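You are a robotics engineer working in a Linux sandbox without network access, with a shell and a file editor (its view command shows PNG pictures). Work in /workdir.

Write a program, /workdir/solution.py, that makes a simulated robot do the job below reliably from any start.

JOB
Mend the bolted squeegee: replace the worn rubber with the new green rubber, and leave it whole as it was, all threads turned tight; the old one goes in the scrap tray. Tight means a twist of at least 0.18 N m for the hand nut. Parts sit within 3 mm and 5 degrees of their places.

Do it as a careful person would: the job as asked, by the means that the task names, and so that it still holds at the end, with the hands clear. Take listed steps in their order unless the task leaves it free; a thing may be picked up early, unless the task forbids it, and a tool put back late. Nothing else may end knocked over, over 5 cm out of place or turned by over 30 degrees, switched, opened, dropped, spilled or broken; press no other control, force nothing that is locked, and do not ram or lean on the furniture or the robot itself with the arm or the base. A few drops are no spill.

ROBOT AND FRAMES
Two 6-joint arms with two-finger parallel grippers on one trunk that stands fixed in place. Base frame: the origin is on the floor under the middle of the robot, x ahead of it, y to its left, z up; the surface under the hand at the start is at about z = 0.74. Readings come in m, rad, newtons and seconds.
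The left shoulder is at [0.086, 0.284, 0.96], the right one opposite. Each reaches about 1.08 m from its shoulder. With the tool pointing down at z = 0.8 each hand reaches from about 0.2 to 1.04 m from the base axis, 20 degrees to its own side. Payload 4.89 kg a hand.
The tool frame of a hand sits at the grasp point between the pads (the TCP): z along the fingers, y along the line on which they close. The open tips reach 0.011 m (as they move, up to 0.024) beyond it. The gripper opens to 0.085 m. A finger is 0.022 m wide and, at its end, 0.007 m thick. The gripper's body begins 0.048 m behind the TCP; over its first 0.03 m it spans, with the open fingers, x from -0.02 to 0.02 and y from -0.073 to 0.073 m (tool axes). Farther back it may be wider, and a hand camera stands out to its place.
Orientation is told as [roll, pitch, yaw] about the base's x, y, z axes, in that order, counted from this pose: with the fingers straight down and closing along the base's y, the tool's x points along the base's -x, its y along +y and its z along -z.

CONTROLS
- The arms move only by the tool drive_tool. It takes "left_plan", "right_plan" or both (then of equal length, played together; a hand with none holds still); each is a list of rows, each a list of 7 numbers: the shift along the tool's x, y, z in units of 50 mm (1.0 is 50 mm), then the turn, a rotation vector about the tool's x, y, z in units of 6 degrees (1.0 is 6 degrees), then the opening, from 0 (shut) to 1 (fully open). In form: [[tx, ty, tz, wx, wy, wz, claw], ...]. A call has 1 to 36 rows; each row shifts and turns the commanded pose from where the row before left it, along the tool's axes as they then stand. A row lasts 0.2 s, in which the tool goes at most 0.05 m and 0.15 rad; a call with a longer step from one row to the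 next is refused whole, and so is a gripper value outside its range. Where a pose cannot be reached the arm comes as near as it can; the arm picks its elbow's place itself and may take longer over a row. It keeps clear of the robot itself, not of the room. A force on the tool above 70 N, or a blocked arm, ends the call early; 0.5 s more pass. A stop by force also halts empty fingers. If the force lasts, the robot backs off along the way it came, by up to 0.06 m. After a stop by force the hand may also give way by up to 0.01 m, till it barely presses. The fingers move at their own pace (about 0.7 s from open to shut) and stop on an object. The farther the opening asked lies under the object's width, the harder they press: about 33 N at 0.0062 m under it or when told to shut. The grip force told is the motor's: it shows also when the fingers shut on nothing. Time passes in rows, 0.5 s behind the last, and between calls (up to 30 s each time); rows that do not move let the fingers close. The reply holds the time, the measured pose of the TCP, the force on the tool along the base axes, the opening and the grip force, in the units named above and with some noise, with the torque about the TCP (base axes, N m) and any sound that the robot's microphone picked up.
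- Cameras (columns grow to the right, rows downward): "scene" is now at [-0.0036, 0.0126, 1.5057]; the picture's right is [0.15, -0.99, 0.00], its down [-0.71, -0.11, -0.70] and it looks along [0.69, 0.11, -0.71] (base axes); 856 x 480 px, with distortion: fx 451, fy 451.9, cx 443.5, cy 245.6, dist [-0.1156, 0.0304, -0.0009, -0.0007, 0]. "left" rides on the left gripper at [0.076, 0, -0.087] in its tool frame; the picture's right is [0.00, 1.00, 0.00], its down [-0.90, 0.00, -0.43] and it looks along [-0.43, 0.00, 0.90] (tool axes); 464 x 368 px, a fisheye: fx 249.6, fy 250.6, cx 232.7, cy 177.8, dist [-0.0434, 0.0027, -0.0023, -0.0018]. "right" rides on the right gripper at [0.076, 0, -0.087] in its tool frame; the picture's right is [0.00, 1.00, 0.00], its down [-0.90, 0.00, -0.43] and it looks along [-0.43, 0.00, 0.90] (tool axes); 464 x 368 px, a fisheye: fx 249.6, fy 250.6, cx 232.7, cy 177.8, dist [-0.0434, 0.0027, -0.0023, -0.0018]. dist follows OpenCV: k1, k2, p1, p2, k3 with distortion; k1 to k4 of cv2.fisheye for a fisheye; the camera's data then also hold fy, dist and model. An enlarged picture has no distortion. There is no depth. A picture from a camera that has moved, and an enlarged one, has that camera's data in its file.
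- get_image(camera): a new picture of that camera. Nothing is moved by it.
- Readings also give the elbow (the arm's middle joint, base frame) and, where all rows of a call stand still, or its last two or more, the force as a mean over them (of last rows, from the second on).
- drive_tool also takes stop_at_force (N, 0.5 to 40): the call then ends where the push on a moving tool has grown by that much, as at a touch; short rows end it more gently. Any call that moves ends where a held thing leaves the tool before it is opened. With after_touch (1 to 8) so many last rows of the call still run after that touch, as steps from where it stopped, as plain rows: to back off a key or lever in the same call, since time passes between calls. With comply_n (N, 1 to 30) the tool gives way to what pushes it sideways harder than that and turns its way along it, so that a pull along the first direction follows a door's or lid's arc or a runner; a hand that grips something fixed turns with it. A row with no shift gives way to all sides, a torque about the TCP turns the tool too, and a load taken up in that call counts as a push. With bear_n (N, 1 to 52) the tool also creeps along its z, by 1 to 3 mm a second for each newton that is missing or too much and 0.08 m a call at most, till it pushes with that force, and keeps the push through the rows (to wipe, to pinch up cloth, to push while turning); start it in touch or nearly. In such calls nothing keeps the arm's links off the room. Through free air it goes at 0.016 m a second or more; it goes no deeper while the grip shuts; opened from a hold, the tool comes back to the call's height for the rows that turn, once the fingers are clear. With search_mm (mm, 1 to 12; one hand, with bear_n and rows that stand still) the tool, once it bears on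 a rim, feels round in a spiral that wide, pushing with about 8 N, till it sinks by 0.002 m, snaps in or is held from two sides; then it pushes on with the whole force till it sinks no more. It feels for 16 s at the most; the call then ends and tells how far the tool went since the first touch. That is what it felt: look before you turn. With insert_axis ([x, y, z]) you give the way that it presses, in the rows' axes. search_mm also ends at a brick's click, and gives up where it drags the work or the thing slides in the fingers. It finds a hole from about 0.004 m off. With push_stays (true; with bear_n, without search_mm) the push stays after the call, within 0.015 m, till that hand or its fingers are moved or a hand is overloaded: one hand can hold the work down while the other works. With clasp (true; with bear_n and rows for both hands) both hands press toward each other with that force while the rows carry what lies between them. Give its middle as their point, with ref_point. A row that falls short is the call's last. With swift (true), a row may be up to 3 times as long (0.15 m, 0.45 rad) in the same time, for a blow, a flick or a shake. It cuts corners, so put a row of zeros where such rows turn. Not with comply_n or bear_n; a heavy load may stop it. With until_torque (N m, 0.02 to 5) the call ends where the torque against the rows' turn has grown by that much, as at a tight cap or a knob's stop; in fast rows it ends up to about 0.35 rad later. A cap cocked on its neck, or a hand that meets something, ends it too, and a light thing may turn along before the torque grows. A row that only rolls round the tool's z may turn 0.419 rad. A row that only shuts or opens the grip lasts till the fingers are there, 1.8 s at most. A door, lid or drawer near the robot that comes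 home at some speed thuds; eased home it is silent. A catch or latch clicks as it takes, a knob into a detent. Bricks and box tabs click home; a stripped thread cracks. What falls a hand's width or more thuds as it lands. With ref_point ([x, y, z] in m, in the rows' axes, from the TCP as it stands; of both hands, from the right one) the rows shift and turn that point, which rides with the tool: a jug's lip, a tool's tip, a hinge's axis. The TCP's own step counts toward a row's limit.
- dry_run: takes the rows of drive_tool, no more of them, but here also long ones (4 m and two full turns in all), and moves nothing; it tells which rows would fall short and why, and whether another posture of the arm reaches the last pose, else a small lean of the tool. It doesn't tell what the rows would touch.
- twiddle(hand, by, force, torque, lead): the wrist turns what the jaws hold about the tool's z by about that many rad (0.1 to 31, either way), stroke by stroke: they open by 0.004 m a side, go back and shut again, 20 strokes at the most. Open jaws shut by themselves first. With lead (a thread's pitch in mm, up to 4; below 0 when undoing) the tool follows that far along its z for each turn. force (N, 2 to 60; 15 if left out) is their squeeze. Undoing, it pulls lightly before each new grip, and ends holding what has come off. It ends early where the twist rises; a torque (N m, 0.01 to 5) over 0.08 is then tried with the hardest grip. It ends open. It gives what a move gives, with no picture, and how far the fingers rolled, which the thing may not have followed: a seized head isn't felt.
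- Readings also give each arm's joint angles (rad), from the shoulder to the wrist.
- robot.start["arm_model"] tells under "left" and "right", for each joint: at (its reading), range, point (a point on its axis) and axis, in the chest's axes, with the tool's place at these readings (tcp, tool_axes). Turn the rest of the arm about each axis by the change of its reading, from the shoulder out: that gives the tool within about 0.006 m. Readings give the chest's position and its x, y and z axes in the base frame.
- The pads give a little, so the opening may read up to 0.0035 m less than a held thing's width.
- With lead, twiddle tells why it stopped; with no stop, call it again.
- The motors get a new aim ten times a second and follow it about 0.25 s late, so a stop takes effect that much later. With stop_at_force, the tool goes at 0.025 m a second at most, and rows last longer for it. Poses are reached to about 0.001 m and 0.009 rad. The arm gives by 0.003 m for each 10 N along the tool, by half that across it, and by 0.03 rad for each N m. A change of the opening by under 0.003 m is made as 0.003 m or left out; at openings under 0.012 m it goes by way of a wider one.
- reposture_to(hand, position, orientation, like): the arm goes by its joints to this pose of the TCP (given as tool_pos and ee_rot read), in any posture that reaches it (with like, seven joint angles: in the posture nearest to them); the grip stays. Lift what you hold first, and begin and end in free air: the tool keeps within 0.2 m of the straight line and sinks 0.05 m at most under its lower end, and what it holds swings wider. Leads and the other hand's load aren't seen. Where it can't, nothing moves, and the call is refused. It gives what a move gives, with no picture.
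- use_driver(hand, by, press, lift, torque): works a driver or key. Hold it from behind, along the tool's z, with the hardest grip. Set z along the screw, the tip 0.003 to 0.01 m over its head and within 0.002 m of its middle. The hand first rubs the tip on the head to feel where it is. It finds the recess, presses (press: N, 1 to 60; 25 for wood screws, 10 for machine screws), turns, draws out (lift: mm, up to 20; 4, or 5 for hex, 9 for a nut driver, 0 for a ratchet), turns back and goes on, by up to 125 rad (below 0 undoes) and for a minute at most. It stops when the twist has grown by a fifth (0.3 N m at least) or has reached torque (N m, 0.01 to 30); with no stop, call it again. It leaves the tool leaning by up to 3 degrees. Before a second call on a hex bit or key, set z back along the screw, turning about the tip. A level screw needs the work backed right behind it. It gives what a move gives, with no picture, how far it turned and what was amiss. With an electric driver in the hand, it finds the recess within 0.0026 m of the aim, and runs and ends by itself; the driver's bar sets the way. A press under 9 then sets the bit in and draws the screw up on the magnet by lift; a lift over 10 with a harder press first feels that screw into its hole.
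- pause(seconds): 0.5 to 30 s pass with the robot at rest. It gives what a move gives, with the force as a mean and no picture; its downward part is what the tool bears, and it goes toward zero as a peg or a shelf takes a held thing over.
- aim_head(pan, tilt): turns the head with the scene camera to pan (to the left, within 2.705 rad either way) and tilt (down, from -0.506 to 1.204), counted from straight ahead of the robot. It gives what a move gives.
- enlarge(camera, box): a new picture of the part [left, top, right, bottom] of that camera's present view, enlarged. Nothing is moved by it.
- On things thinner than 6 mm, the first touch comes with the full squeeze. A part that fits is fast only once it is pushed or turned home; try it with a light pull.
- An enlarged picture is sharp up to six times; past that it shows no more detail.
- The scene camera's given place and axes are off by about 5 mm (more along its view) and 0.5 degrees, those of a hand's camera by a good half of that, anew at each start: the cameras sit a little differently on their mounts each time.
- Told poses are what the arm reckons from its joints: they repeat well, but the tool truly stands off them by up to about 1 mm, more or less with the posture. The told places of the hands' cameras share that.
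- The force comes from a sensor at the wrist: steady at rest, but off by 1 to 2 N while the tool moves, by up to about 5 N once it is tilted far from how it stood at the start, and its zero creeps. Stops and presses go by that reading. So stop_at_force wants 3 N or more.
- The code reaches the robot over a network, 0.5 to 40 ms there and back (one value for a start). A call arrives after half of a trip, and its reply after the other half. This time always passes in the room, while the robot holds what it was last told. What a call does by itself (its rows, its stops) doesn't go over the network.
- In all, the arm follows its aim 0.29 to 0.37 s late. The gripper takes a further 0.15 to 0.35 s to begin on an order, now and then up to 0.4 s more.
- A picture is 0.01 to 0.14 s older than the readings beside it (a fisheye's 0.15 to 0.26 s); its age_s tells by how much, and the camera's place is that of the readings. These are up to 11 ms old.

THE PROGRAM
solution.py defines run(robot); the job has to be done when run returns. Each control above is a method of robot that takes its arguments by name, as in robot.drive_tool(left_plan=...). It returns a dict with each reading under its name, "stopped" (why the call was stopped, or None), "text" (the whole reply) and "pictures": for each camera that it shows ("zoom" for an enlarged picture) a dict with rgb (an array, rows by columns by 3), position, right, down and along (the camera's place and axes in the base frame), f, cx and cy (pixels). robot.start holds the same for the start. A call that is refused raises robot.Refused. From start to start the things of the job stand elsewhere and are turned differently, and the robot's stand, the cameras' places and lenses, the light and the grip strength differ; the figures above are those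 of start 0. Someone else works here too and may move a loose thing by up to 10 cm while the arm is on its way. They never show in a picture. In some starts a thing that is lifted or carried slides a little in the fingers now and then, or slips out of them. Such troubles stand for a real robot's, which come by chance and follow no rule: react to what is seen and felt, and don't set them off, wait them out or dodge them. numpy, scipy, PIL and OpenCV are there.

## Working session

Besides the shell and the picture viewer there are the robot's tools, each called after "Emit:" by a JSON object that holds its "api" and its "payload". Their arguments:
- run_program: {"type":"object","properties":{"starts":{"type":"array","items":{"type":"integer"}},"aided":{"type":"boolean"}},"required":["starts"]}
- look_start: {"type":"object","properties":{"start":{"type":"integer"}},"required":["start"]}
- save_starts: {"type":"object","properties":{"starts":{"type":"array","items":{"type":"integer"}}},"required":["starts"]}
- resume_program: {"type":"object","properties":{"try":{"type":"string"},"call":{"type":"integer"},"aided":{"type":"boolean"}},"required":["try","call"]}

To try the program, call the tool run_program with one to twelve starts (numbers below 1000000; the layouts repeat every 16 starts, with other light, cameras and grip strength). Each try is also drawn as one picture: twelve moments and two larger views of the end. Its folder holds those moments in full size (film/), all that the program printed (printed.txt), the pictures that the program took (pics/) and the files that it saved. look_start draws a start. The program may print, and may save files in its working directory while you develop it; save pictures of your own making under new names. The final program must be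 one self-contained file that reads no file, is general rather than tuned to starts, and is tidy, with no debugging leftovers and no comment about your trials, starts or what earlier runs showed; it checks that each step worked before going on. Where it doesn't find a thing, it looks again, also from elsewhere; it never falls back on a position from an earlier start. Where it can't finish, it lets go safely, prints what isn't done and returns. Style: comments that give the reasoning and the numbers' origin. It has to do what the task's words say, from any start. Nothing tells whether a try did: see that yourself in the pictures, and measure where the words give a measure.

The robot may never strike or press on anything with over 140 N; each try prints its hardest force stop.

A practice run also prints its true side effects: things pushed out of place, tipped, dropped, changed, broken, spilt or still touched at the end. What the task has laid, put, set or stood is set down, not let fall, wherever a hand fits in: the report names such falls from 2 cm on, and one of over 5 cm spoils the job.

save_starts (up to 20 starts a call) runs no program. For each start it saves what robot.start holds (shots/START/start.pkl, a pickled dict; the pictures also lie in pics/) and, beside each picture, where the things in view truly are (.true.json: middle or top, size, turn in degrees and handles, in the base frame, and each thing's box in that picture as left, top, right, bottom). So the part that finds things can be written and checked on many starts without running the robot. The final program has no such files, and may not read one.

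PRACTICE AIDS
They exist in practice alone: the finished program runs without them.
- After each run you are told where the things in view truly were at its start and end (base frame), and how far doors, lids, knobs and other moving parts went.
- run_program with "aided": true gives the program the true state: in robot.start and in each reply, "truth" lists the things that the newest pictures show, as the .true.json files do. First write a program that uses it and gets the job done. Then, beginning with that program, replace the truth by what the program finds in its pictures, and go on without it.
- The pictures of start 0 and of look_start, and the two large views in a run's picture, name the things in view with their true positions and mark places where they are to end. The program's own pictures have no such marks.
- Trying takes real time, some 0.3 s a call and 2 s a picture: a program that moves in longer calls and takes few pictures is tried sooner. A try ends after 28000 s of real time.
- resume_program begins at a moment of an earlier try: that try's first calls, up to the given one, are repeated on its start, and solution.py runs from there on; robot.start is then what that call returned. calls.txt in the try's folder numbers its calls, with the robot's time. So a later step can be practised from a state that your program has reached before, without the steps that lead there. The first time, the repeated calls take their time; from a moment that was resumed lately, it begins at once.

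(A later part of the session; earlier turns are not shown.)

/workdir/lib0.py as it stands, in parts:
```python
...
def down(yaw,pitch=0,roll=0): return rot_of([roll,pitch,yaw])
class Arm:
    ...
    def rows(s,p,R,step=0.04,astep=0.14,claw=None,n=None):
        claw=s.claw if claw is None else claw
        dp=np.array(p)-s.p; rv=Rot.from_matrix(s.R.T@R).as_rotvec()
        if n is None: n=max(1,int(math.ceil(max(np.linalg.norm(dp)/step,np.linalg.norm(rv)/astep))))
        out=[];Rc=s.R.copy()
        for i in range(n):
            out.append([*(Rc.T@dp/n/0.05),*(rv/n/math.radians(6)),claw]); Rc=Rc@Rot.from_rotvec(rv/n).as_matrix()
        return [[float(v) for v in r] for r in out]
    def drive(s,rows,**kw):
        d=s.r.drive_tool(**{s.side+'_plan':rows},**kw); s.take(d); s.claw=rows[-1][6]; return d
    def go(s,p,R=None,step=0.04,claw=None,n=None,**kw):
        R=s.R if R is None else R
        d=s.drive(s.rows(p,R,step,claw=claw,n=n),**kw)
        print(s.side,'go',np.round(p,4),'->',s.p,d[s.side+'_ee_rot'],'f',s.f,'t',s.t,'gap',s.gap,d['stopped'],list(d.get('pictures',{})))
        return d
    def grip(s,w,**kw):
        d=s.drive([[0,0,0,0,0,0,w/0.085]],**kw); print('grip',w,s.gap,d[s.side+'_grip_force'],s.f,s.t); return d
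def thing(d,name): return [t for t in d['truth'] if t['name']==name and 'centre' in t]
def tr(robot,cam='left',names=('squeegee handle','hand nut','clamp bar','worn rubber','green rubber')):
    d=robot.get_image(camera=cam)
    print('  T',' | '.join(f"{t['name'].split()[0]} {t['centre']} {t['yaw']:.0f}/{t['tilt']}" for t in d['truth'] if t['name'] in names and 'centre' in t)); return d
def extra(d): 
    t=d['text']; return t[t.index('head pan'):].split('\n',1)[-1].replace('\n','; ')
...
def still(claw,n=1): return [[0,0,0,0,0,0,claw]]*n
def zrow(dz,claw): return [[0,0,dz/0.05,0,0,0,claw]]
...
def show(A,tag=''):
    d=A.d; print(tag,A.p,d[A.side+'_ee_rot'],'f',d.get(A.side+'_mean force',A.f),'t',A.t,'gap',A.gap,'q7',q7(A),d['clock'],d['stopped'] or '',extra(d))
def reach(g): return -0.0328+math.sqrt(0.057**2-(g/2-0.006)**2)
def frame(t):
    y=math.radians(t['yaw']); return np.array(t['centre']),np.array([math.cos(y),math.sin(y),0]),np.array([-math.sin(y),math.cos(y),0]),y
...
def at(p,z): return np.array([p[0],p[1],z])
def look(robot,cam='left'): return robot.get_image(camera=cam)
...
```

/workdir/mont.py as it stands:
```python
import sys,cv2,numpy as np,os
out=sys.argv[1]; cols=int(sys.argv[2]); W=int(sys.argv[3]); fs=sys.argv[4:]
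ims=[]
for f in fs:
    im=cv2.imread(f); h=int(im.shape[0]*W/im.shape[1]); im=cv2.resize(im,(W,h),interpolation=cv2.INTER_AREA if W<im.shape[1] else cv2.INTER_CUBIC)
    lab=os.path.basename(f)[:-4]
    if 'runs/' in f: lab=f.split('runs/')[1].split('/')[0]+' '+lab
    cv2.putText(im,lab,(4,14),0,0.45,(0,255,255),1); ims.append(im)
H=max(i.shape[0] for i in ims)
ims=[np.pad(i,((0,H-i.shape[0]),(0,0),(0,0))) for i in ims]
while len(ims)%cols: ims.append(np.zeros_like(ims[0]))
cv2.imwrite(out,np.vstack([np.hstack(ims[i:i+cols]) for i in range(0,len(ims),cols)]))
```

```bash
cd /workdir; R=runs/007_start0; sed 's/head pan.*//; s/the force on the tool changed.*//; s/None \[\]//; s/left go//' $R/printed.txt | tr -s ' ' | grep -v '^ T' | head -45; ls $R/pics | grep png | tr '\n' ' '; tail -1 $R/calls.txt
```

```text
 [0.763 0.169 0.85 ] -> [0.7635 0.1685 0.8499] [-0.004, 0.002, -0.785] f [0.3 0.7 0. ] t [-0.11 0.04 0. ] gap 0.0368 
 [0.763 0.169 0.791] -> [0.763 0.17 0.791] [0.003, -0.007, -0.784] f [0.3 0. 0.4] t [0. 0.05 0.01] gap 0.0368 
5 [0.7631 0.1699 0.8003] [-0.005, 0.002, 2.742] f [-0.03, -0.18, -5.53] t [ 0.03 -0.06 0.04] gap 0.0259 q7 2.904 52.5 
6 [0.7627 0.1699 0.8036] [-0.003, 0.0, 2.74] f [0.19, 0.09, -0.55] t [0. 0.05 0.01] gap 0.0259 q7 2.902 62.9 
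 [0.7627 0.1699 0.83 ] -> [0.763 0.17 0.8303] [-0.005, 0.004, 2.74] f [-0.2 -0.2 -0.9] t [ 0.03 -0.04 0. ] gap 0.0259 
 [0.52 0.03 0.83] -> [0.5196 0.0305 0.83 ] [0.005, 0.002, -0.782] f [ 0.5 0. -0.5] t [0. 0.08 0.01] gap 0.0256 
 [0.52 0.03 0.775] -> [0.52 0.03 0.775] [0.004, 0.001, -0.792] f [-0.1 -0.3 0.1] t [ 0.04 -0.03 0.01] gap 0.0256 
 [0.52 0.03 0.76] -> [0.5202 0.0299 0.7694] [0.004, 0.004, -0.791] f [ 0.4 -0.1 1.9] t [0.01 0.06 0.02] gap 0.0256 stopped in row 1 (left hand): 
grip 0.04 0.0397 0.1 [0.6 0.2 0.3] [-0.02 0.08 0.02]
 [0.52 0.03 0.85] -> [0.5202 0.0301 0.85 ] [0.004, 0.002, -0.791] f [ 0.6 0. -0.4] t [0. 0.08 0.01] gap 0.04 
 [0.71 0.116 0.85 ] -> [0.7103 0.117 0.8498] [0.0, 0.005, -0.784] f [-0.6 -0.1 -0.6] t [ 0.03 -0.09 0.01] gap 0.036 
 [0.711 0.116 0.791] -> [0.7107 0.1149 0.7907] [-0.003, -0.002, -0.784] f [-0.3 -0.2 -0.1] t [ 0.03 -0.04 0.01] gap 0.036 
5 [0.7104 0.1153 0.8008] [0.0, 0.002, 2.651] f [0.41, -1.01, -7.18] t [0.21 0.06 0.03] gap 0.0264 q7 2.902 125.1 
6 [0.7102 0.1152 0.804 ] [0.0, 0.002, 2.651] f [0.36, -0.1, -1.04] t [0.03 0.05 0.01] gap 0.0264 q7 2.902 137.0 
 [0.7102 0.1152 0.83 ] -> [0.7096 0.1153 0.8295] [0.0, 0.002, 2.651] f [ 0.7 -0.5 -0.3] t [0.08 0.09 0.01] gap 0.0264 
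 [0.52 0.1 0.83] -> [0.5197 0.1003 0.8309] [0.0, 0.002, -0.782] f [ 0.4 -0.6 -0.1] t [0.1 0.05 0.02] gap 0.0264 
 [0.52 0.1 0.775] -> [0.5203 0.1004 0.7749] [-0.002, 0.003, -0.782] f [ 0.3 -0.3 0.1] t [0.04 0.05 0.03] gap 0.0264 
 [0.52 0.1 0.76] -> [0.5207 0.0991 0.7696] [-0.002, 0.003, -0.782] f [ 0.4 -0.9 0.6] t [0.12 0.03 0.02] gap 0.0264 stopped in row 1 (left hand): 
grip 0.04 0.0403 0.0 [ 0.2 -0.5 0.1] [0.09 0.02 0.02]
 [0.52 0.1 0.85] -> [0.5187 0.1011 0.8501] [-0.002, 0.003, -0.782] f [-0.1 -0.4 -0.2] t [ 0.07 -0.03 0.02] gap 0.0403 
 [0.658 0.063 0.85 ] -> [0.6582 0.0624 0.8495] [-0.004, 0.0, -0.791] f [ 0.1 -0.4 -0.4] t [0.07 0.01 0.02] gap 0.0365 
 [0.6579 0.061 0.791 ] -> [0.6579 0.061 0.7913] [0.003, 0.003, -0.782] f [ 0.2 -0.1 0. ] t [0.01 0.02 0.02] gap 0.0365 
5 [0.6581 0.0605 0.8005] [0.005, -0.001, 2.55] f [0.52, 0.08, -5.63] t [-0.07 0.18 0.04] gap 0.0264 q7 2.897 198.8 
6 [0.6579 0.0602 0.8039] [0.004, 0.0, 2.554] f [0.05, -0.33, -0.35] t [0.08 0.01 0.02] gap 0.0264 q7 2.901 209.4 
 [0.6579 0.0602 0.83 ] -> [0.6577 0.0604 0.8299] [0.004, 0.0, 2.554] f [ 0.5 -0.6 -0.4] t [0.1 0.07 0.02] gap 0.0264 
 [0.52 0.17 0.83] -> [0.5202 0.1706 0.8305] [-0.002, 0.004, -0.789] f [ 0.5 -0.6 -0.2] t [0.08 0.06 0.01] gap 0.0264 
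 [0.52 0.17 0.775] -> [0.5205 0.1703 0.7747] [0.004, 0.001, -0.789] f [ 0.4 -0.8 0.3] t [0.12 0.04 0.02] gap 0.0264 
 [0.52 0.17 0.76] -> [0.5211 0.1694 0.7689] [0.004, 0.003, -0.789] f [ 0. -0.8 1.8] t [ 0.1 -0.02 0.02] gap 0.0264 stopped in row 1 (left hand): 
grip 0.04 0.0403 0.1 [ 0.2 -0.5 0.7] [0.07 0.02 0.02]
 [0.52 0.17 0.85] -> [0.5196 0.1702 0.8499] [0.004, 0.001, -0.789] f [ 0. -0.4 -0.6] t [0.05 0. 0.01] gap 0.0403 
 [0.71 0.115 0.85 ] -> [0.7104 0.1155 0.8493] [0.0, 0.004, 0.789] f [-0.1 -0.5 -0.6] t [ 0.07 -0.02 0.03] gap 0.0365 
 [0.71 0.114 0.78 ] -> [0.7096 0.1142 0.7806] [0.005, -0.002, 0.796] f [ 0.1 -0.3 0.3] t [0.04 0.01 0.03] gap 0.0365 
grip 0 0.024 32.7 [ 0.8 -0.3 0.2] [-0.01 0.1 0.02]
 [0.71 0.114 0.795] -> [0.7101 0.1136 0.7954] [0.005, -0.002, 0.805] f [-0.3 -0.3 -1.8] t [ 0.05 -0.05 0. ] gap 0.024 
 [0.71 0.114 0.85 ] -> [0.71 0.1146 0.8495] [0.005, -0.002, 0.805] f [-0.2 -0.7 -1.8] t [ 0.11 -0.04 -0.01] gap 0.024 
 [0.6 0.3 0.85] -> [0.5999 0.3005 0.8488] [-0.003, 0.005, 1.569] f [ 0.2 -0.6 -1.3] t [0.09 0.03 0.02] gap 0.024 
 [0.6 0.3 0.775] -> [0.6001 0.2992 0.7749] [-0.004, 0.002, 1.566] f [ 0.3 -1. -1.4] t [0.14 0.03 0.02] gap 0.024 
 [0.6 0.3 0.76] -> [0.6006 0.3004 0.7655] [-0.004, 0.002, 1.566] f [ 0.7 -0.3 0.4] t [-0.13 0.09 0.03] gap 0.024 stopped in row 1 (left hand): 
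grip 0.04 0.0397 0.1 [ 0.8 -0.6 -0.1] [0.09 0.11 0.03]
 [0.6 0.3 0.85] -> [0.6 0.2994 0.85 ] [-0.004, 0.002, 1.566] f [ 0.2 -0.3 -0.2] t [0.06 0.02 0.02] gap 0.0397 
 [0.71 0.114 0.85 ] -> [0.7101 0.1151 0.8507] [0.0, 0.004, 0.805] f [-0.1 0.1 0.2] t [-0.03 -0.01 0.02] gap 0.0608 
 [0.702 0.122 0.79 ] -> [0.7028 0.1215 0.7899] [-0.002, -0.002, 0.805] f [0. 0. 0.3] t [-0.01 0.01 0.02] gap 0.0608 
 [0.702 0.122 0.7695] -> [0.7013 0.1223 0.7694] [-0.002, -0.002, 0.805] f [ 0.1 -0.5 0.6] t [0.08 0.02 0.03] gap 0.0608 
grip 0 0.048 32.6 [ 0.2 -0.1 0.7] [0.02 0.03 0.02]
 [0.702 0.122 0.797] -> [0.7024 0.1213 0.7962] [-0.003, -0.002, 0.805] f [-0.5 0. -1.5] t [-0.01 -0.07 0.01] gap 0.048 
000_left.png 000_right.png 000_scene.png 002_left.png 031_left.png 059_left.png 085_left.png 086_zoom.png 089_left.png 091_left.png 093_left.png 094_zoom.png 102_left.png 103_zoom.png 107_left.png 109_left.png 111_left.png 119_left.png 120_zoom.png 122_left.png 123_zoom.png 98 259.8 s enlarge
```

```bash
cd /workdir; P=runs/007_start0/pics; python3 mont.py tmp/a.png 4 464 $P/085_left.png $P/089_left.png $P/091_left.png $P/093_left.png $P/102_left.png $P/107_left.png $P/119_left.png $P/122_left.png $P/094_zoom.png $P/103_zoom.png $P/120_zoom.png $P/123_zoom.png; python3 -c "
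import cv2
im=cv2.imread('tmp/a.png'); import numpy as np
H=im.shape[0]//3
cv2.imwrite('tmp/a.png',np.vstack([im[:368],im[H:H+368],im[2*H:2*H+600]]))"
```

```text
(no output)
```

View /workdir/tmp/a.png

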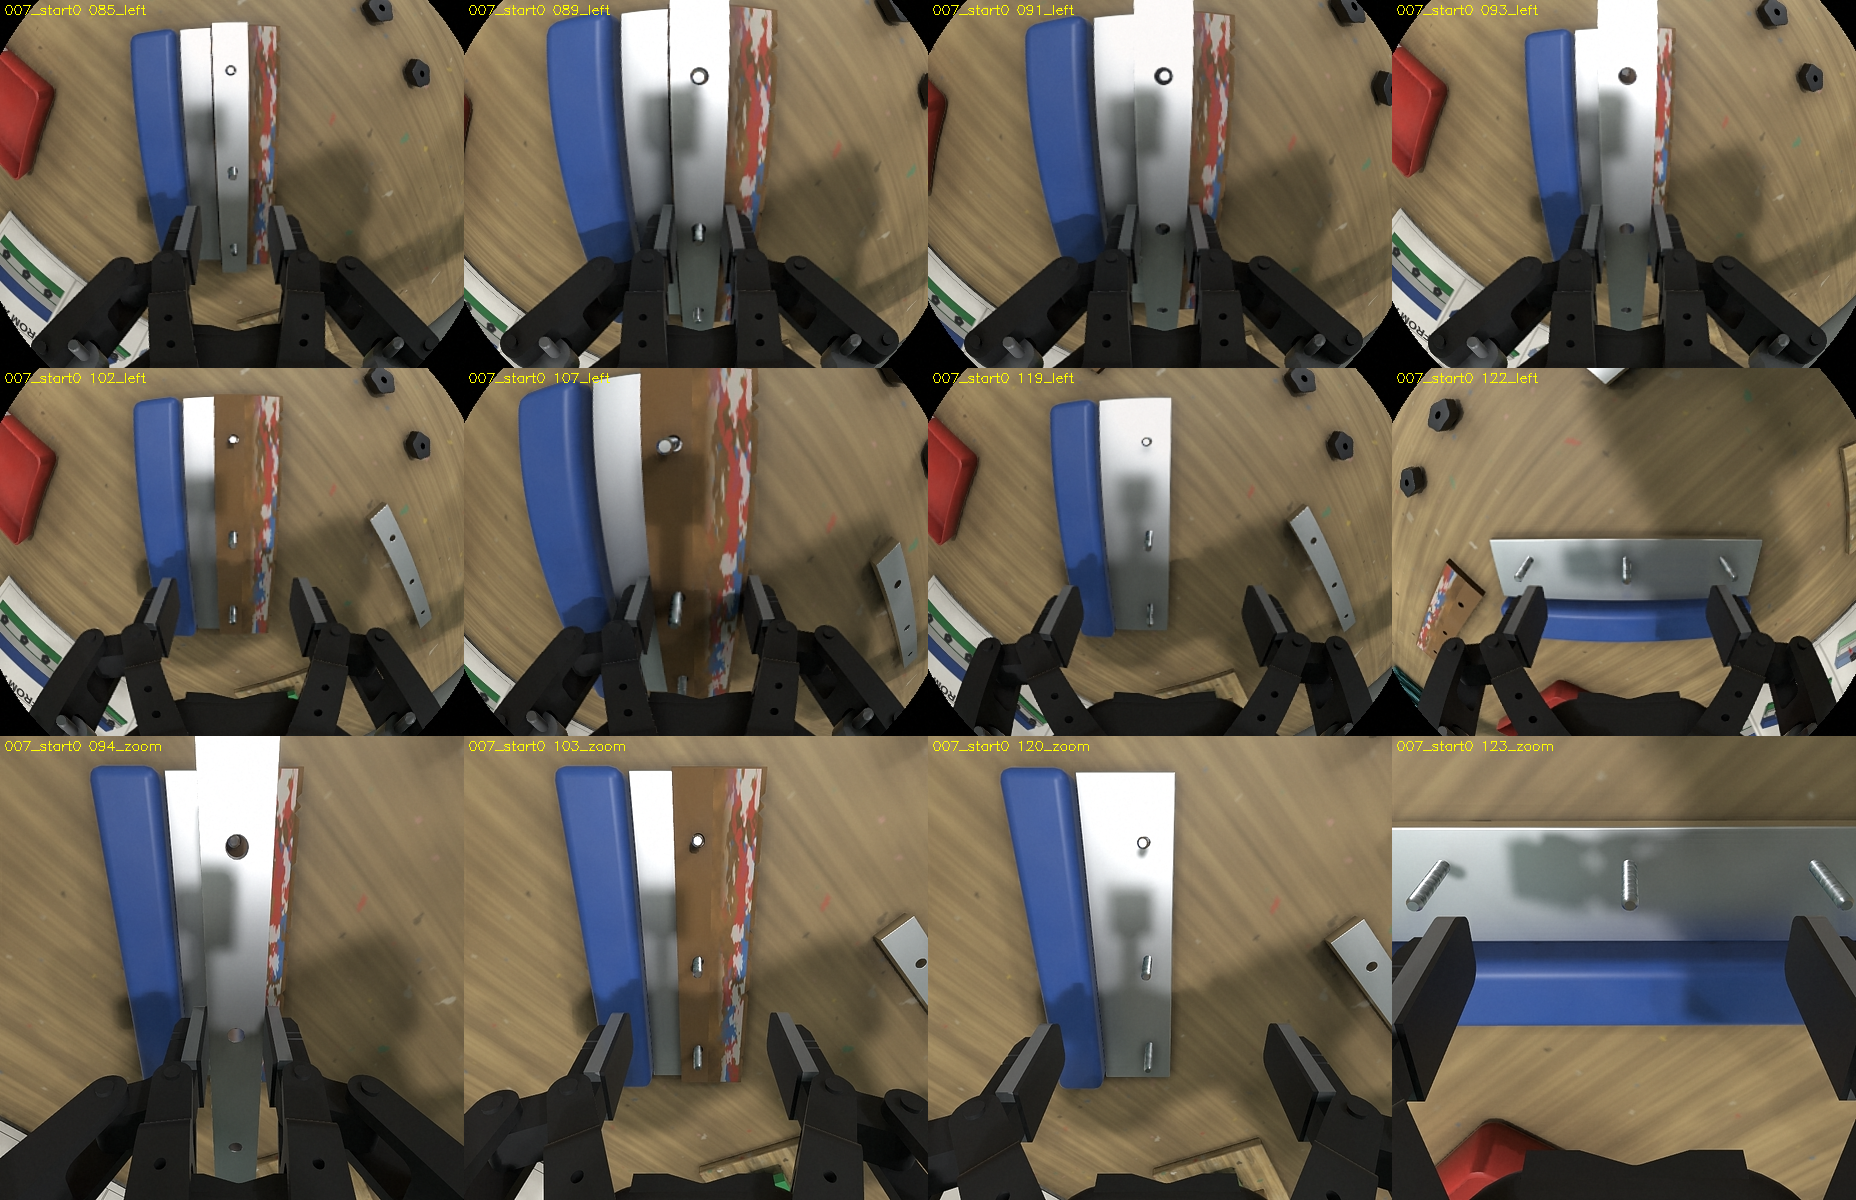

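```bash
cd /workdir; cat > body.py <<'EOF'
def run(robot):
    L=Arm(robot,'left')
    robot.enlarge(camera='left',box=[205,175,265,235])
    robot.enlarge(camera='left',box=[95,175,155,235])
    d=look(robot)
    h,eu,ev,y=frame(thing(d,'squeegee handle')[0]); o=h-0.0285*ev
    L.go(at(o,0.87),down(y+math.pi))
    L.go([0.863,0.429,0.87],down(math.radians(-108+180)),claw=0.07/0.085)
    g,gu,gv,gy=frame(thing(look(robot),'green rubber')[0])
    L.go(at(g,0.761+0.0015+0.021),down(gy+math.pi)); L.grip(0)
    L.go(at(g,0.85)); tr(robot,names=('green rubber',))
    robot.enlarge(camera='left',box=[132,20,332,330])
    c=o-0.011*ev
    L.go(at(c,0.85),down(y+math.pi))
    for du,dv,dy in [(0,0,0),(1,0,0),(-1,0,0),(0,1,0),(0,-1,0),(2,0,0),(0,2,0),(0,0,0.02),(3,0,0),(0,-3,0)]:
        d=look(robot); h,eu,ev,y=frame(thing(d,'squeegee handle')[0]); c=h-0.0395*ev
        t=c+du/1000*eu+dv/1000*ev
        print('---',du,dv,dy)
        L.drive(L.rows(at(t,0.80),down(y+math.pi+dy)))
        L.drive(L.rows(at(t,0.768),down(y+math.pi+dy),step=0.004),stop_at_force=6); show(L); tr(robot,names=('green rubber','squeegee handle'))
        L.drive(zrow(-0.005,0)*7)
EOF
cat lib0.py body.py > solution.py
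```

```text
(no output)
```

Emit:
{"api": "resume_program", "payload": {"try": "007_start0", "call": 98, "aided": true}}

```text
start 0: the program ran to its end; ended at 318 s after 62 calls; force stops 0; side effects: sq rubber is still touched; picture: runs/008_start0/film.png
truly, at the start (base frame, m): squeegee handle middle [0.73, 0.096, 0.758], turned -135.0 degrees; green rubber middle [0.863, 0.429, 0.765], turned -108.0 degrees; clamp bar middle [0.71, 0.116, 0.76], turned -135.0 degrees; hand nut middle [0.762, 0.169, 0.773], turned -135.0 degrees; hand nut middle [0.71, 0.116, 0.773], turned -135.0 degrees; hand nut middle [0.657, 0.063, 0.773], turned -135.0 degrees; worn rubber middle [0.702, 0.124, 0.751], turned -135.0 degrees; scrap tray top [0.841, -0.184, 0.744], turned -84.0 degrees; scrap tray middle [0.841, -0.184, 0.755], turned -84.0 degrees; folded teal t-shirt middle [0.655, -0.579, 0.792], turned -90.0 degrees; folded teal t-shirt middle [0.662, -0.573, 0.771], turned -89.0 degrees; folded teal t-shirt middle [0.654, -0.581, 0.75], turned -91.0 degrees; spares board middle [0.863, 0.429, 0.75], turned -108.0 degrees
truly, at the end (base frame, m): squeegee handle middle [0.729, 0.096, 0.758], turned -134.0 degrees; green rubber middle [0.699, 0.126, 0.815], turned -134.0 degrees; clamp bar middle [0.601, 0.301, 0.745], turned -90.0 degrees; hand nut middle [0.52, 0.03, 0.748], turned 178.0 degrees; hand nut middle [0.521, 0.099, 0.748], turned -167.0 degrees; hand nut middle [0.521, 0.169, 0.748], turned -165.0 degrees; worn rubber middle [0.62, -0.12, 0.744], turned -90.0 degrees; scrap tray top [0.841, -0.184, 0.744], turned -84.0 degrees; scrap tray middle [0.841, -0.184, 0.755], turned -84.0 degrees; folded teal t-shirt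 middle [0.655, -0.579, 0.792], turned -90.0 degrees; folded teal t-shirt middle [0.662, -0.573, 0.771], turned -89.0 degrees; spares board middle [0.863, 0.429, 0.75], turned -108.0 degrees; folded teal t-shirt middle [0.654, -0.581, 0.75], turned -91.0 degrees; squeegee leaflet middle [1.084, 0.142, 0.873], turned -92.0 degrees
 q7 1.042 299.0 stopped in row 2 (left hand): the force on the tool changed by as much as was asked; the commanded pose now lies on the row's line, as far along as the tool got stopped in row 2 (left hand): the force on the tool changed by as much as was asked; the commanded pose now lies on the row's line, as far along as the tool got
  T squeegee [0.729, 0.095, 0.758] -134/0 | green [0.7, 0.121, 0.78] -135/0
--- 0 2 0
 [0.7014 0.1216 0.7978] [0.002, 0.0, 0.804] f [-0.3  0.1 -0.9] t [ 0.06  0.07 -0.04] gap 0.048 q7 1.049 303.2 stopped in row 3 (left hand): the force on the tool changed by as much as was asked; the commanded pose now lies on the row's line, as far along as the tool got stopped in row 3 (left hand): the force on the tool changed by as much as was asked; the commanded pose now lies on the row's line, as far along as the tool got
  T squeegee [0.729, 0.095, 0.758] -134/0 | green [0.702, 0.122, 0.779] -134/0
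--- 0 0 0.02
 [0.7013 0.1218 0.7968] [-0.002, 0.001, 0.82] f [ 0.3 -0.4 -1.3] t [0.07 0.05 0.  ] gap 0.048 q7 1.065 307.5 stopped in row 4 (left hand): the force on the tool changed by as much as was asked; the commanded pose now lies on the row's line, as far along as the tool got stopped in row 4 (left hand): the force on the tool changed by as much as was asked; the commanded pose now lies on the row's line, as far along as the tool got
  T squeegee [0.729, 0.096, 0.758] -134/0 | green [0.702, 0.122, 0.778] -133/3
--- 3 0 0
 [0.6983 0.121  0.7984] [0.004, -0.009, 0.803] f [0.6 0.1 1.5] t [ 0.1  -0.09  0.01] gap 0.048 q7 1.052 311.8 stopped in row 4 (left hand): the force on the tool changed by as much as was asked; the commanded pose now lies on the row's line, as far along as the tool got stopped in row 4 (left hand): the force on the tool changed by as much as was asked; the commanded pose now lies on the row's line, as far along as the tool got
  T squeegee [0.729, 0.096, 0.758] -134/0 | green [0.699, 0.122, 0.78] -134/0
--- 0 -3 0
 [0.699  0.1258 0.7984] [-0.004, -0.009, 0.805] f [ 0.7 -0.4 -0.2] t [0.06 0.07 0.02] gap 0.048 q7 1.045 316.0 stopped in row 3 (left hand): the force on the tool changed by as much as was asked; the commanded pose now lies on the row's line, as far along as the tool got stopped in row 3 (left hand): the force on the tool changed by as much as was asked; the commanded pose now lies on the row's line, as far along as the tool got
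  T squeegee [0.729, 0.096, 0.758] -134/0 | green [0.699, 0.126, 0.78] -134/0
```

```bash
cd /workdir; sed -i "s/d\['stopped'\] or '',extra(d))/(d['stopped'] or '')[:60],extra(d)[-200:] if 'stopped in' not in extra(d) and 'head pan' not in extra(d) else '')/" lib0.py; R=runs/008_start0; sed 's/head pan.*//; s/(left hand): the force on the tool changed.*//; s/None \[\]//; s/left go//' $R/printed.txt | tr -s ' ' | head -26; ls $R/pics | grep png | tr '\n' ' '; P=$R/pics; Z=($(ls $P/*zoom.png)); Lf=($(ls $P/*left.png)); python3 mont.py tmp/a.png 4 400 ${Z[@]: -3} ${Lf[@]: -19:5}
```

```text
 [0.7095 0.1148 0.87 ] -> [0.7091 0.1143 0.8696] [0.0, 0.0, 0.803] f [-0.3 -0.5 -0.6] t [ 0.09 -0.04 0. ] gap 0.0851 
 [0.863 0.429 0.87 ] -> [0.8627 0.43 0.8698] [-0.002, 0.003, 1.255] f [-0.6 -0.5 -0.2] t [ 0.07 -0.08 0.02] gap 0.0704 
 [0.863 0.429 0.7835] -> [0.8636 0.4282 0.7835] [-0.001, 0.0, 1.255] f [0. 0.1 0. ] t [ 0. -0.01 0.01] gap 0.0704 
grip 0 0.048 32.5 [ 0.4 -0.4 0. ] [0.07 0.04 0.03]
 [0.863 0.429 0.85 ] -> [0.8627 0.4293 0.8499] [-0.001, 0.002, 1.255] f [ 0.2 -0.6 -1.6] t [0.09 0.02 0.02] gap 0.048 
 T green [0.863, 0.43, 0.831] -108/0
 [0.7016 0.1224 0.85 ] -> [0.7024 0.1209 0.8487] [0.004, -0.002, 0.805] f [ 0.6 -0.3 -1.5] t [0.05 0.09 0.01] gap 0.048 
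--- 0 0 0
 [0.7013 0.1223 0.7697] [-0.009, -0.001, 0.806] f [-0.7 0.2 2.8] t [-0.09 0.2 -0.04] gap 0.048 q7 1.049 275.9 
 T squeegee [0.73, 0.095, 0.758] -134/0 | green [0.702, 0.123, 0.751] -134/0
--- 1 0 0
 [0.7005 0.122 0.7697] [0.002, -0.002, 0.798] f [ 0.9 -0.6 1.3] t [0.03 0.11 0.08] gap 0.048 q7 1.042 281.2 
 T squeegee [0.729, 0.095, 0.758] -134/0 | green [0.701, 0.122, 0.751] -135/0
--- -1 0 0
 [0.7016 0.1231 0.7976] [-0.005, 0.003, 0.796] f [ 0.2 -0.4 -1.8] t [0.07 0.02 0.02] gap 0.048 q7 1.037 285.3 stopped in row 3 
 T squeegee [0.729, 0.095, 0.758] -134/0 | green [0.702, 0.123, 0.779] -135/0
--- 0 1 0
 [0.701 0.1223 0.7696] [0.0, -0.002, 0.805] f [-0.6 -0.4 2.8] t [-0.06 0.13 0. ] gap 0.048 q7 1.049 290.8 
 T squeegee [0.729, 0.095, 0.758] -134/0 | green [0.701, 0.123, 0.751] -134/0
--- 0 -1 0
 [0.6996 0.1232 0.7986] [0.0, -0.001, 0.806] f [0.6 0.1 0.2] t [0. 0. 0.02] gap 0.048 q7 1.049 295.0 stopped in row 3 
 T squeegee [0.729, 0.095, 0.758] -134/0 | green [0.7, 0.124, 0.78] -134/0
--- 2 0 0
 [0.6993 0.1203 0.7987] [-0.007, 0.002, 0.798] f [ 0.7 -0.5 1.2] t [-0.01 0.1 0.04] gap 0.048 q7 1.042 299.0 stopped in row 2 
 T squeegee [0.729, 0.095, 0.758] -134/0 | green [0.7, 0.121, 0.78] -135/0
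--- 0 2 0
124_zoom.png 125_zoom.png 126_zoom.png 127_left.png 131_left.png 135_left.png 136_zoom.png 138_left.png 141_left.png 144_left.png 147_left.png 149_left.png 152_left.png 154_left.png 157_left.png 160_left.png 163_left.png 165_left.png 168_left.png 170_left.png 173_left.png 175_left.png 178_left.png 181_left.png 184_left.png 186_left.png 189_left.png 
```

View /workdir/tmp/a.png

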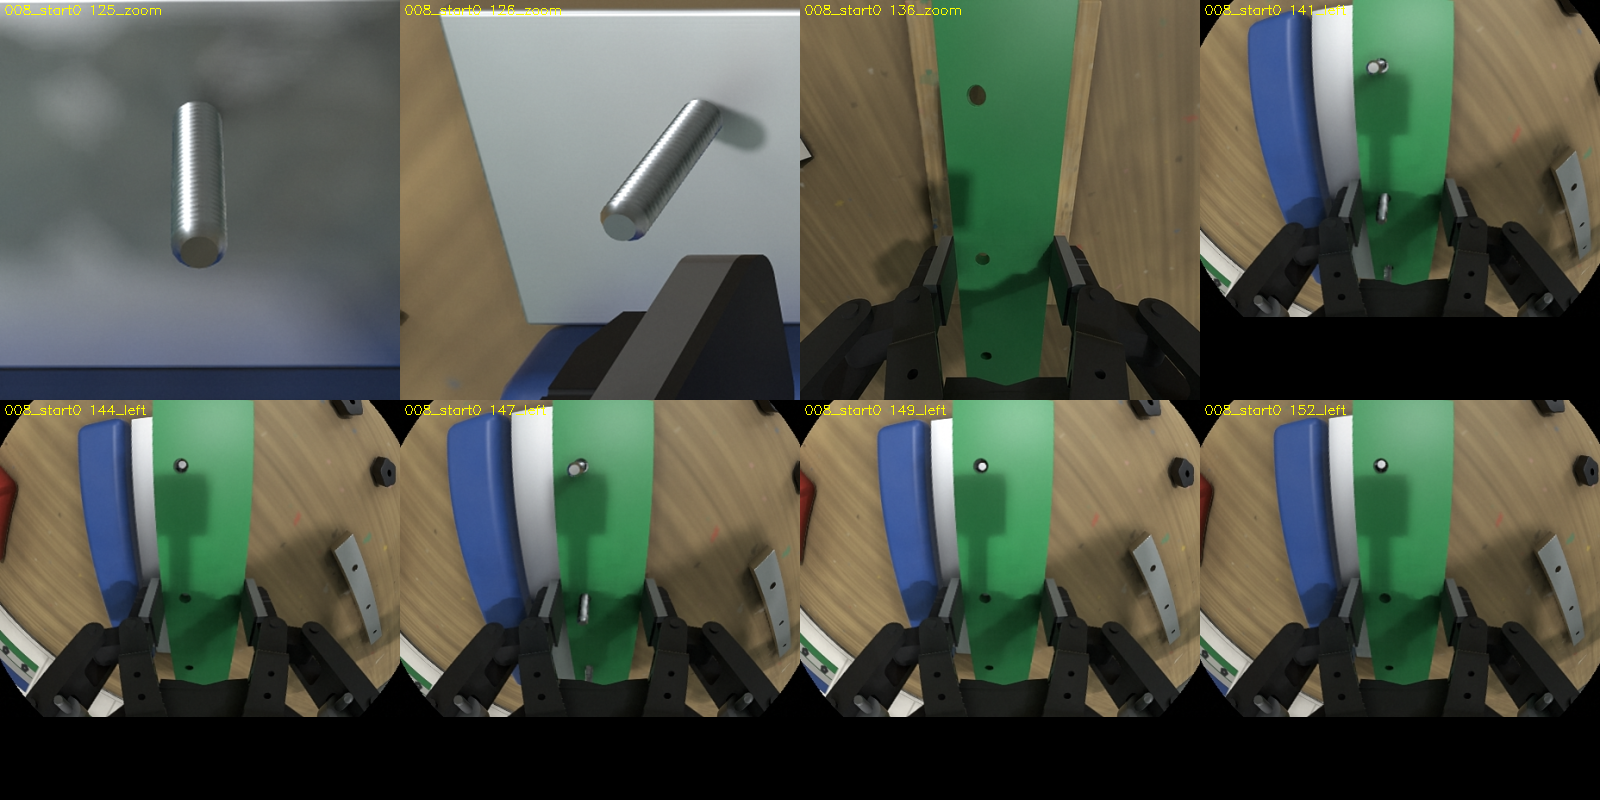

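```bash
cd /workdir; cat > body.py <<'EOF'
def search(L,mm=3):
    d=L.drive(still(L.claw,3),bear_n=8,search_mm=mm); print('search',L.p,d['clock'],d['stopped'],extra(d)); return d
def run(robot):
    L=Arm(robot,'left')
    d=look(robot)
    h,eu,ev,y=frame(thing(d,'squeegee handle')[0]); o=h-0.0285*ev
    L.go(at(o,0.87),down(y+math.pi))
    L.go([0.863,0.429,0.87],down(math.radians(-108+180)),claw=0.07/0.085)
    g,gu,gv,gy=frame(thing(look(robot),'green rubber')[0])
    L.go(at(g,0.761+0.0015+0.021),down(gy+math.pi)); L.grip(0)
    L.go(at(g,0.85))
    c=o-0.011*ev+0.002*eu
    L.go(at(c,0.85),down(y+math.pi))
    L.drive(L.rows(at(c,0.803),down(y+math.pi)))
    L.drive(L.rows(at(c,0.768),down(y+math.pi),step=0.004),stop_at_force=6); show(L)
    search(L); tr(robot,names=('green rubber','squeegee handle'))
    if L.p[2]>0.79: return
    L.drive(L.rows(at(L.p,0.768),L.R,step=0.004),stop_at_force=6); show(L)
    L.grip(0.06); L.go(at(L.p,0.85))
    L.go([0.6,0.3,0.85],down(math.pi/2),claw=0.04/0.085)
    g,gu,gv,gy=frame(thing(look(robot),'clamp bar')[0])
    L.go(at(g,0.7655),down(gy+math.pi)); L.grip(0); L.go(at(g,0.85))
    L.go(at(o,0.85),down(y+math.pi))
    h,eu,ev,y=frame(thing(look(robot),'squeegee handle')[0]); o=h-0.0285*ev
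    c=o+0.0015*ev
    L.drive(L.rows(at(c,0.806),down(y+math.pi)))
    L.drive(L.rows(at(c,0.778),down(y+math.pi),step=0.004),stop_at_force=6); show(L)
    if L.p[2]>0.79: search(L)
    tr(robot,names=('clamp bar','squeegee handle'))
    if L.p[2]>0.797: return
    L.drive(L.rows(at(L.p,0.778),L.R,step=0.004),stop_at_force=6); show(L)
    L.grip(0.036); L.go(at(L.p,0.85))
    L.go([0.52,0.1,0.85],down(0))
    n=min(thing(look(robot),'hand nut'),key=lambda t:abs(t['centre'][1]-0.1))['centre']
    L.go(at(n,0.7675),down(0)); L.grip(0); L.go(at(n,0.85))
    robot.enlarge(camera='left',box=[172,170,292,290])
    L.go(at(o,0.85),down(0))
    h,eu,ev,y=frame(thing(look(robot),'squeegee handle')[0]); o=h-0.0285*ev
    o=o+0.075*eu
    L.go(at(o,0.81),down(0))
    for du,dv in [(0,0),(1,0),(-1,0),(0,1),(0,-1),(2,0),(0,2),(-2,0),(0,-2)]:
        t=o+du/1000*eu+dv/1000*ev
        L.drive(L.rows(at(t,0.807),down(0)))
        L.drive(L.rows(at(t,0.79),down(0),step=0.003),stop_at_force=5); show(L,(du,dv))
        L.drive(zrow(-0.005,0)*3)
    tr(robot,names=('hand nut','squeegee handle'))
EOF
cat lib0.py body.py > solution.py
```

```text
(no output)
```

Emit:
{"api": "resume_program", "payload": {"try": "007_start0", "call": 98, "aided": true}}

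```text
start 0: the program ran to its end; ended at 326 s after 26 calls; force stops 0; side effects: sq handle is still touched; picture: runs/009_start0/film.png
truly, at the start (base frame, m): squeegee handle middle [0.73, 0.096, 0.758], turned -135.0 degrees; green rubber middle [0.863, 0.429, 0.765], turned -108.0 degrees; clamp bar middle [0.71, 0.116, 0.76], turned -135.0 degrees; hand nut middle [0.762, 0.169, 0.773], turned -135.0 degrees; hand nut middle [0.71, 0.116, 0.773], turned -135.0 degrees; hand nut middle [0.657, 0.063, 0.773], turned -135.0 degrees; worn rubber middle [0.702, 0.124, 0.751], turned -135.0 degrees; scrap tray top [0.841, -0.184, 0.744], turned -84.0 degrees; scrap tray middle [0.841, -0.184, 0.755], turned -84.0 degrees; folded teal t-shirt middle [0.655, -0.579, 0.792], turned -90.0 degrees; folded teal t-shirt middle [0.662, -0.573, 0.771], turned -89.0 degrees; folded teal t-shirt middle [0.654, -0.581, 0.75], turned -91.0 degrees; spares board middle [0.863, 0.429, 0.75], turned -108.0 degrees
truly, at the end (base frame, m): squeegee handle middle [0.726, 0.091, 0.758], turned -135.0 degrees; green rubber middle [0.697, 0.118, 0.751], turned -135.0 degrees; clamp bar middle [0.599, 0.3, 0.745], turned -87.0 degrees; hand nut middle [0.52, 0.03, 0.748], turned 178.0 degrees; hand nut middle [0.521, 0.099, 0.748], turned -167.0 degrees; hand nut middle [0.521, 0.169, 0.748], turned -165.0 degrees; worn rubber middle [0.62, -0.12, 0.744], turned -90.0 degrees; scrap tray top [0.841, -0.184, 0.744], turned -84.0 degrees; scrap tray middle [0.841, -0.184, 0.755], turned -84.0 degrees; folded teal t-shirt middle [0.655, -0.579, 0.792], turned -90.0 degrees; folded teal t-shirt middle [0.662, -0.573, 0.771], turned -89.0 degrees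; spares board middle [0.863, 0.429, 0.75], turned -108.0 degrees; folded teal t-shirt middle [0.654, -0.581, 0.75], turned -91.0 degrees; squeegee leaflet middle [1.084, 0.142, 0.873], turned -92.0 degrees
left go [0.7095 0.1148 0.87  ] -> [0.7089 0.1142 0.8701] [0.0, 0.0, 0.808] f [ 0.1 -0.3 -0.5] t [0.05 0.02 0.  ] gap 0.0851 None []
left go [0.863 0.429 0.87 ] -> [0.8647 0.4287 0.8693] [-0.002, 0.002, 1.255] f [-0.4 -0.4 -0.9] t [ 0.05 -0.06  0.02] gap 0.0704 None []
left go [0.863  0.429  0.7835] -> [0.8629 0.4287 0.7843] [-0.002, 0.0, 1.255] f [ 0.3 -0.2  0.3] t [0.03 0.04 0.02] gap 0.0704 None []
grip 0 0.048 32.9 [ 0.1 -0.1  0.4] [0.06 0.02 0.04]
left go [0.863 0.429 0.85 ] -> [0.8634 0.4287 0.8488] [-0.002, 0.0, 1.255] f [ 0.2 -0.6 -1.6] t [0.09 0.04 0.02] gap 0.048 None []
left go [0.7002 0.121  0.85  ] -> [0.6994 0.1215 0.8499] [-0.002, 0.002, 0.803] f [ 0.2 -0.4 -0.9] t [0.07 0.04 0.01] gap 0.048 None []
 [0.7001 0.1211 0.7705] [0.002, -0.004, 0.805] f [0.1 0.2 0.2] t [ 0.1  -0.03  0.1 ] gap 0.048 q7 1.052 276.7 stopped in row 9 (left hand): the force on the tool changed  
search [0.697  0.1198 0.7696] 294.0 None head pan, tilt: [0.152, 0.796]
  T squeegee [0.726, 0.093, 0.758] -135/0 | green [0.698, 0.12, 0.751] -135/0
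 [0.6968 0.1202 0.7696] [-0.005, -0.005, 0.789] f [ 1.3 -3.9  9.1] t [ 0.18 -0.11 -0.4 ] gap 0.048 q7 1.037 294.9  
grip 0.06 0.0605 0.0 [ 0.6 -0.2 -0.1] [0.04 0.08 0.01]
left go [0.6968 0.1202 0.85  ] -> [0.6966 0.1213 0.846 ] [0.0, 0.002, 0.798] f [ 0.9 -0.7 -0.6] t [0.1  0.12 0.01] gap 0.0605 None []
left go [0.6  0.3  0.85] -> [0.5994 0.2999 0.8504] [0.0, -0.002, 1.574] f [ 0.1 -0.9 -0.3] t [0.15 0.   0.01] gap 0.0408 None []
left go [0.601  0.301  0.7655] -> [0.601  0.3007 0.7649] [0.002, -0.004, 1.571] f [ 0.3 -0.8 -0.2] t [0.14 0.04 0.02] gap 0.0403 None []
grip 0 0.024 32.1 [ 0.8 -0.8  0. ] [0.12 0.07 0.02]
left go [0.601 0.301 0.85 ] -> [0.6008 0.3017 0.8502] [-0.003, -0.004, 1.571] f [ 0.3 -0.4 -0.7] t [0.07 0.03 0.02] gap 0.0 stopped in row 3 (left hand): the held thing left the tool; the commanded pose is now the measured one []
left go [0.7095 0.1148 0.85  ] -> [0.7085 0.1142 0.8502] [-0.003, -0.002, 0.803] f [-0.4  0.2 -0.4] t [-0.03 -0.05  0.02] gap 0.0 None []
 [0.7071 0.1122 0.7999] [0.0, 0.005, 0.786] f [-0.6 -0.8  1. ] t [0.07 0.02 0.02] gap 0.0 q7 1.04 308.7 stopped in row 4 (left hand): the force on the tool changed  
search [0.7033 0.1128 0.7999] 326.0 None head pan, tilt: [0.152, 0.796]
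  T squeegee [0.726, 0.091, 0.758] -135/0 | clamp [0.599, 0.3, 0.745] -87/0
```

```bash
cd /workdir; R=runs/009_start0; grep -v 'left go' $R/printed.txt | head -14; tail -22 $R/calls.txt | tr '\n' ';'
```

```text
grip 0 0.048 32.9 [ 0.1 -0.1  0.4] [0.06 0.02 0.04]
 [0.7001 0.1211 0.7705] [0.002, -0.004, 0.805] f [0.1 0.2 0.2] t [ 0.1  -0.03  0.1 ] gap 0.048 q7 1.052 276.7 stopped in row 9 (left hand): the force on the tool changed  
search [0.697  0.1198 0.7696] 294.0 None head pan, tilt: [0.152, 0.796]
  T squeegee [0.726, 0.093, 0.758] -135/0 | green [0.698, 0.12, 0.751] -135/0
 [0.6968 0.1202 0.7696] [-0.005, -0.005, 0.789] f [ 1.3 -3.9  9.1] t [ 0.18 -0.11 -0.4 ] gap 0.048 q7 1.037 294.9  
grip 0.06 0.0605 0.0 [ 0.6 -0.2 -0.1] [0.04 0.08 0.01]
grip 0 0.024 32.1 [ 0.8 -0.8  0. ] [0.12 0.07 0.02]
 [0.7071 0.1122 0.7999] [0.0, 0.005, 0.786] f [-0.6 -0.8  1. ] t [0.07 0.02 0.02] gap 0.0 q7 1.04 308.7 stopped in row 4 (left hand): the force on the tool changed  
search [0.7033 0.1128 0.7999] 326.0 None head pan, tilt: [0.152, 0.796]
  T squeegee [0.726, 0.091, 0.758] -135/0 | clamp [0.599, 0.3, 0.745] -87/0
103 266.9 s drive_tool;104 269.0 s drive_tool;105 270.1 s drive_tool;106 272.7 s drive_tool;107 274.0 s drive_tool;108 276.7 s drive_tool;109 294.0 s drive_tool;110 294.0 s get_image;111 294.9 s drive_tool;112 297.0 s drive_tool;113 298.3 s drive_tool;114 300.1 s drive_tool;115 300.2 s get_image;116 301.4 s drive_tool;117 302.9 s drive_tool;118 304.1 s drive_tool;119 306.2 s drive_tool;120 306.2 s get_image;121 307.3 s drive_tool;122 308.7 s drive_tool;123 326.0 s drive_tool;124 326.1 s get_image;
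```

```bash
cd /workdir; cat > body.py <<'EOF'
def run(robot):
    L=Arm(robot,'left')
    h,eu,ev,y=frame(thing(look(robot),'squeegee handle')[0]); o=h-0.0285*ev
    for k in range(3):
        L.go([0.6,0.3,0.85],down(math.pi/2),claw=0.04/0.085)
        g,gu,gv,gy=frame(thing(look(robot),'clamp bar')[0])
        L.go(at(g,0.7655),down(gy+math.pi)); L.grip(0); d=L.go(at(g,0.81)); print(extra(d))
        d=L.go(at(o,0.82),down(y+math.pi))
        if L.gap>0.01: break
    h,eu,ev,y=frame(thing(look(robot),'squeegee handle')[0]); o=h-0.0285*ev
    tr(robot,names=('clamp bar','squeegee handle'))
    for du,dv in [(2,0),(0,2),(-2,0),(0,-2),(1,0),(-1,0),(0,1),(0,-1),(0,0)]:
        t=o+du/1000*eu+dv/1000*ev
        L.drive(L.rows(at(t,0.806),down(y+math.pi)))
        L.drive(L.rows(at(t,0.778),down(y+math.pi),step=0.004),stop_at_force=6); show(L,(du,dv))
        h,eu,ev,y=frame(thing(look(robot),'squeegee handle')[0]); o=h-0.0285*ev
        if L.p[2]<0.785 and abs(du)+abs(dv)<2: break
        L.drive(zrow(-0.005,0)*6)
    L.grip(0.036); L.go(at(L.p,0.85))
    L.go([0.52,0.1,0.85],down(0))
    n=min(thing(look(robot),'hand nut'),key=lambda t:abs(t['centre'][1]-0.1))['centre']
    L.go(at(n,0.7675),down(0)); L.grip(0); L.go(at(n,0.85))
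    robot.enlarge(camera='left',box=[172,170,292,290])
    L.go(at(o,0.85),down(0))
    h,eu,ev,y=frame(thing(look(robot),'squeegee handle')[0]); o=h-0.0285*ev
    o=o+0.075*eu
    L.go(at(o,0.81),down(0))
    for du,dv in [(1,0),(-1,0),(0,1),(0,-1),(2,0),(0,2),(-2,0),(0,-2),(0,0)]:
        t=o+du/1000*eu+dv/1000*ev
        L.drive(zrow(-0.005,0)*2)
        L.drive(L.rows(at(t,0.807),down(0)))
        L.drive(L.rows(at(t,0.79),down(0),step=0.003),stop_at_force=5); show(L,(du,dv))
    tr(robot,names=('hand nut','squeegee handle'))
EOF
cat lib0.py body.py > solution.py
```

```text
(no output)
```

Emit:
{"api": "resume_program", "payload": {"try": "009_start0", "call": 113, "aided": true}}

```text
start 0: the program ran to its end; ended at 369 s after 67 calls; force stops 0; side effects: sq nut is still touched; picture: runs/010_start0/film.png
truly, at the start (base frame, m): squeegee handle middle [0.73, 0.096, 0.758], turned -135.0 degrees; green rubber middle [0.863, 0.429, 0.765], turned -108.0 degrees; clamp bar middle [0.71, 0.116, 0.76], turned -135.0 degrees; hand nut middle [0.762, 0.169, 0.773], turned -135.0 degrees; hand nut middle [0.71, 0.116, 0.773], turned -135.0 degrees; hand nut middle [0.657, 0.063, 0.773], turned -135.0 degrees; worn rubber middle [0.702, 0.124, 0.751], turned -135.0 degrees; scrap tray top [0.841, -0.184, 0.744], turned -84.0 degrees; scrap tray middle [0.841, -0.184, 0.755], turned -84.0 degrees; folded teal t-shirt middle [0.655, -0.579, 0.792], turned -90.0 degrees; folded teal t-shirt middle [0.662, -0.573, 0.771], turned -89.0 degrees; folded teal t-shirt middle [0.654, -0.581, 0.75], turned -91.0 degrees; spares board middle [0.863, 0.429, 0.75], turned -108.0 degrees
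truly, at the end (base frame, m): squeegee handle middle [0.729, 0.098, 0.758], turned -135.0 degrees; green rubber middle [0.794, 0.292, 0.758], turned -118.0 degrees; clamp bar middle [0.708, 0.118, 0.757], turned -135.0 degrees; hand nut middle [0.52, 0.03, 0.748], turned 178.0 degrees; hand nut middle [0.658, 0.063, 0.784], turned -167.0 degrees; hand nut middle [0.521, 0.169, 0.748], turned -165.0 degrees; worn rubber middle [0.62, -0.12, 0.744], turned -90.0 degrees; scrap tray top [0.841, -0.184, 0.744], turned -84.0 degrees; scrap tray middle [0.841, -0.184, 0.755], turned -84.0 degrees; folded teal t-shirt middle [0.655, -0.579, 0.792], turned -90.0 degrees; folded teal t-shirt middle [0.662, -0.573, 0.771], turned -89.0 degrees; folded teal t-shirt middle [0.654, -0.581, 0.75], turned -91.0 degrees; spares board middle [0.863, 0.429, 0.75], turned -108.0 degrees; squeegee leaflet middle [1.084, 0.142, 0.873], turned -92.0 degrees
 None []
left go [0.52 0.1  0.85] -> [0.5201 0.1006 0.8496] [0.002, -0.005, 0.001] f [ 0.5 -0.3 -0.5] t [0.06 0.08 0.01] gap 0.0355 None []
left go [0.521  0.099  0.7675] -> [0.5201 0.0985 0.7676] [0.002, 0.005, -0.004] f [-0.1 -0.7 -0.5] t [ 0.1  -0.02  0.02] gap 0.0355 None []
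grip 0 0.0256 33.2 [ 0.  -0.6 -0.6] [0.09 0.01 0.02]
left go [0.521 0.099 0.85 ] -> [0.5212 0.0988 0.8501] [0.002, 0.007, -0.004] f [ 0.  -0.5 -0.8] t [0.08 0.01 0.  ] gap 0.0256 None []
left go [0.7095 0.1168 0.85  ] -> [0.7094 0.117  0.8505] [-0.002, 0.002, 0.003] f [-0.3 -0.5 -0.4] t [ 0.08 -0.03  0.02] gap 0.0256 None []
left go [0.6574 0.0628 0.81  ] -> [0.6574 0.0633 0.8097] [0.0, 0.002, 0.003] f [ 0.8  0.  -0.8] t [0.01 0.13 0.02] gap 0.0256 None []
(1, 0) [0.6565 0.0625 0.7983] [0.0, 0.0, 0.004] f [ 0.  -0.2  0.9] t [ 0.07 -0.04  0.  ] gap 0.0256 q7 0.349 341.9 stopped in row 6 (left hand): the force on the tool changed  
(-1, 0) [0.6578 0.0635 0.8034] [-0.002, 0.0, 0.003] f [ 0.7 -0.4  0.7] t [0.05 0.09 0.02] gap 0.0256 q7 0.346 345.2 stopped in row 4 (left hand): the force on the tool changed  
(0, 1) [0.6583 0.0619 0.8036] [-0.002, 0.0, -0.005] f [ 0.4 -0.5  0. ] t [0.07 0.04 0.03] gap 0.0256 q7 0.339 348.4 stopped in row 4 (left hand): the force on the tool changed  
(0, -1) [0.6566 0.063  0.8024] [-0.002, 0.0, 0.004] f [ 0.2 -0.5 -0.8] t [0.08 0.02 0.02] gap 0.0256 q7 0.347 351.8 stopped in row 4 (left hand): the force on the tool changed  
(2, 0) [0.6563 0.0612 0.8033] [-0.002, 0.0, -0.005] f [ 0.  -0.7  0.1] t [0.08 0.04 0.01] gap 0.0256 q7 0.342 355.1 stopped in row 4 (left hand): the force on the tool changed  
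(0, 2) [0.6585 0.0615 0.8032] [-0.002, 0.0, 0.004] f [ 0.1 -0.7  0.9] t [0.08 0.04 0.02] gap 0.0256 q7 0.349 358.3 stopped in row 4 (left hand): the force on the tool changed  
(-2, 0) [0.6588 0.0643 0.8032] [-0.002, -0.002, 0.003] f [ 0.4 -0.7  0.5] t [0.08 0.07 0.02] gap 0.0256 q7 0.346 361.6 stopped in row 4 (left hand): the force on the tool changed  
(0, -2) [0.6558 0.0645 0.7983] [-0.001, -0.002, 0.004] f [-0.5 -1.1  0.7] t [ 0.15 -0.03  0.02] gap 0.0256 q7 0.346 365.2 stopped in row 6 (left hand): the force on the tool changed  
(0, 0) [0.657  0.0627 0.8033] [-0.002, -0.001, -0.006] f [ 0.3 -1.2  0.6] t [0.15 0.04 0.02] gap 0.0256 q7 0.339 368.6 stopped in row 4 (left hand): the force on the tool changed  
  T squeegee [0.729, 0.098, 0.758] -135/0 | hand [0.52, 0.03, 0.748] 178/0 | hand [0.658, 0.063, 0.784] -167/1 | hand [0.521, 0.169, 0.748] -165/0
```

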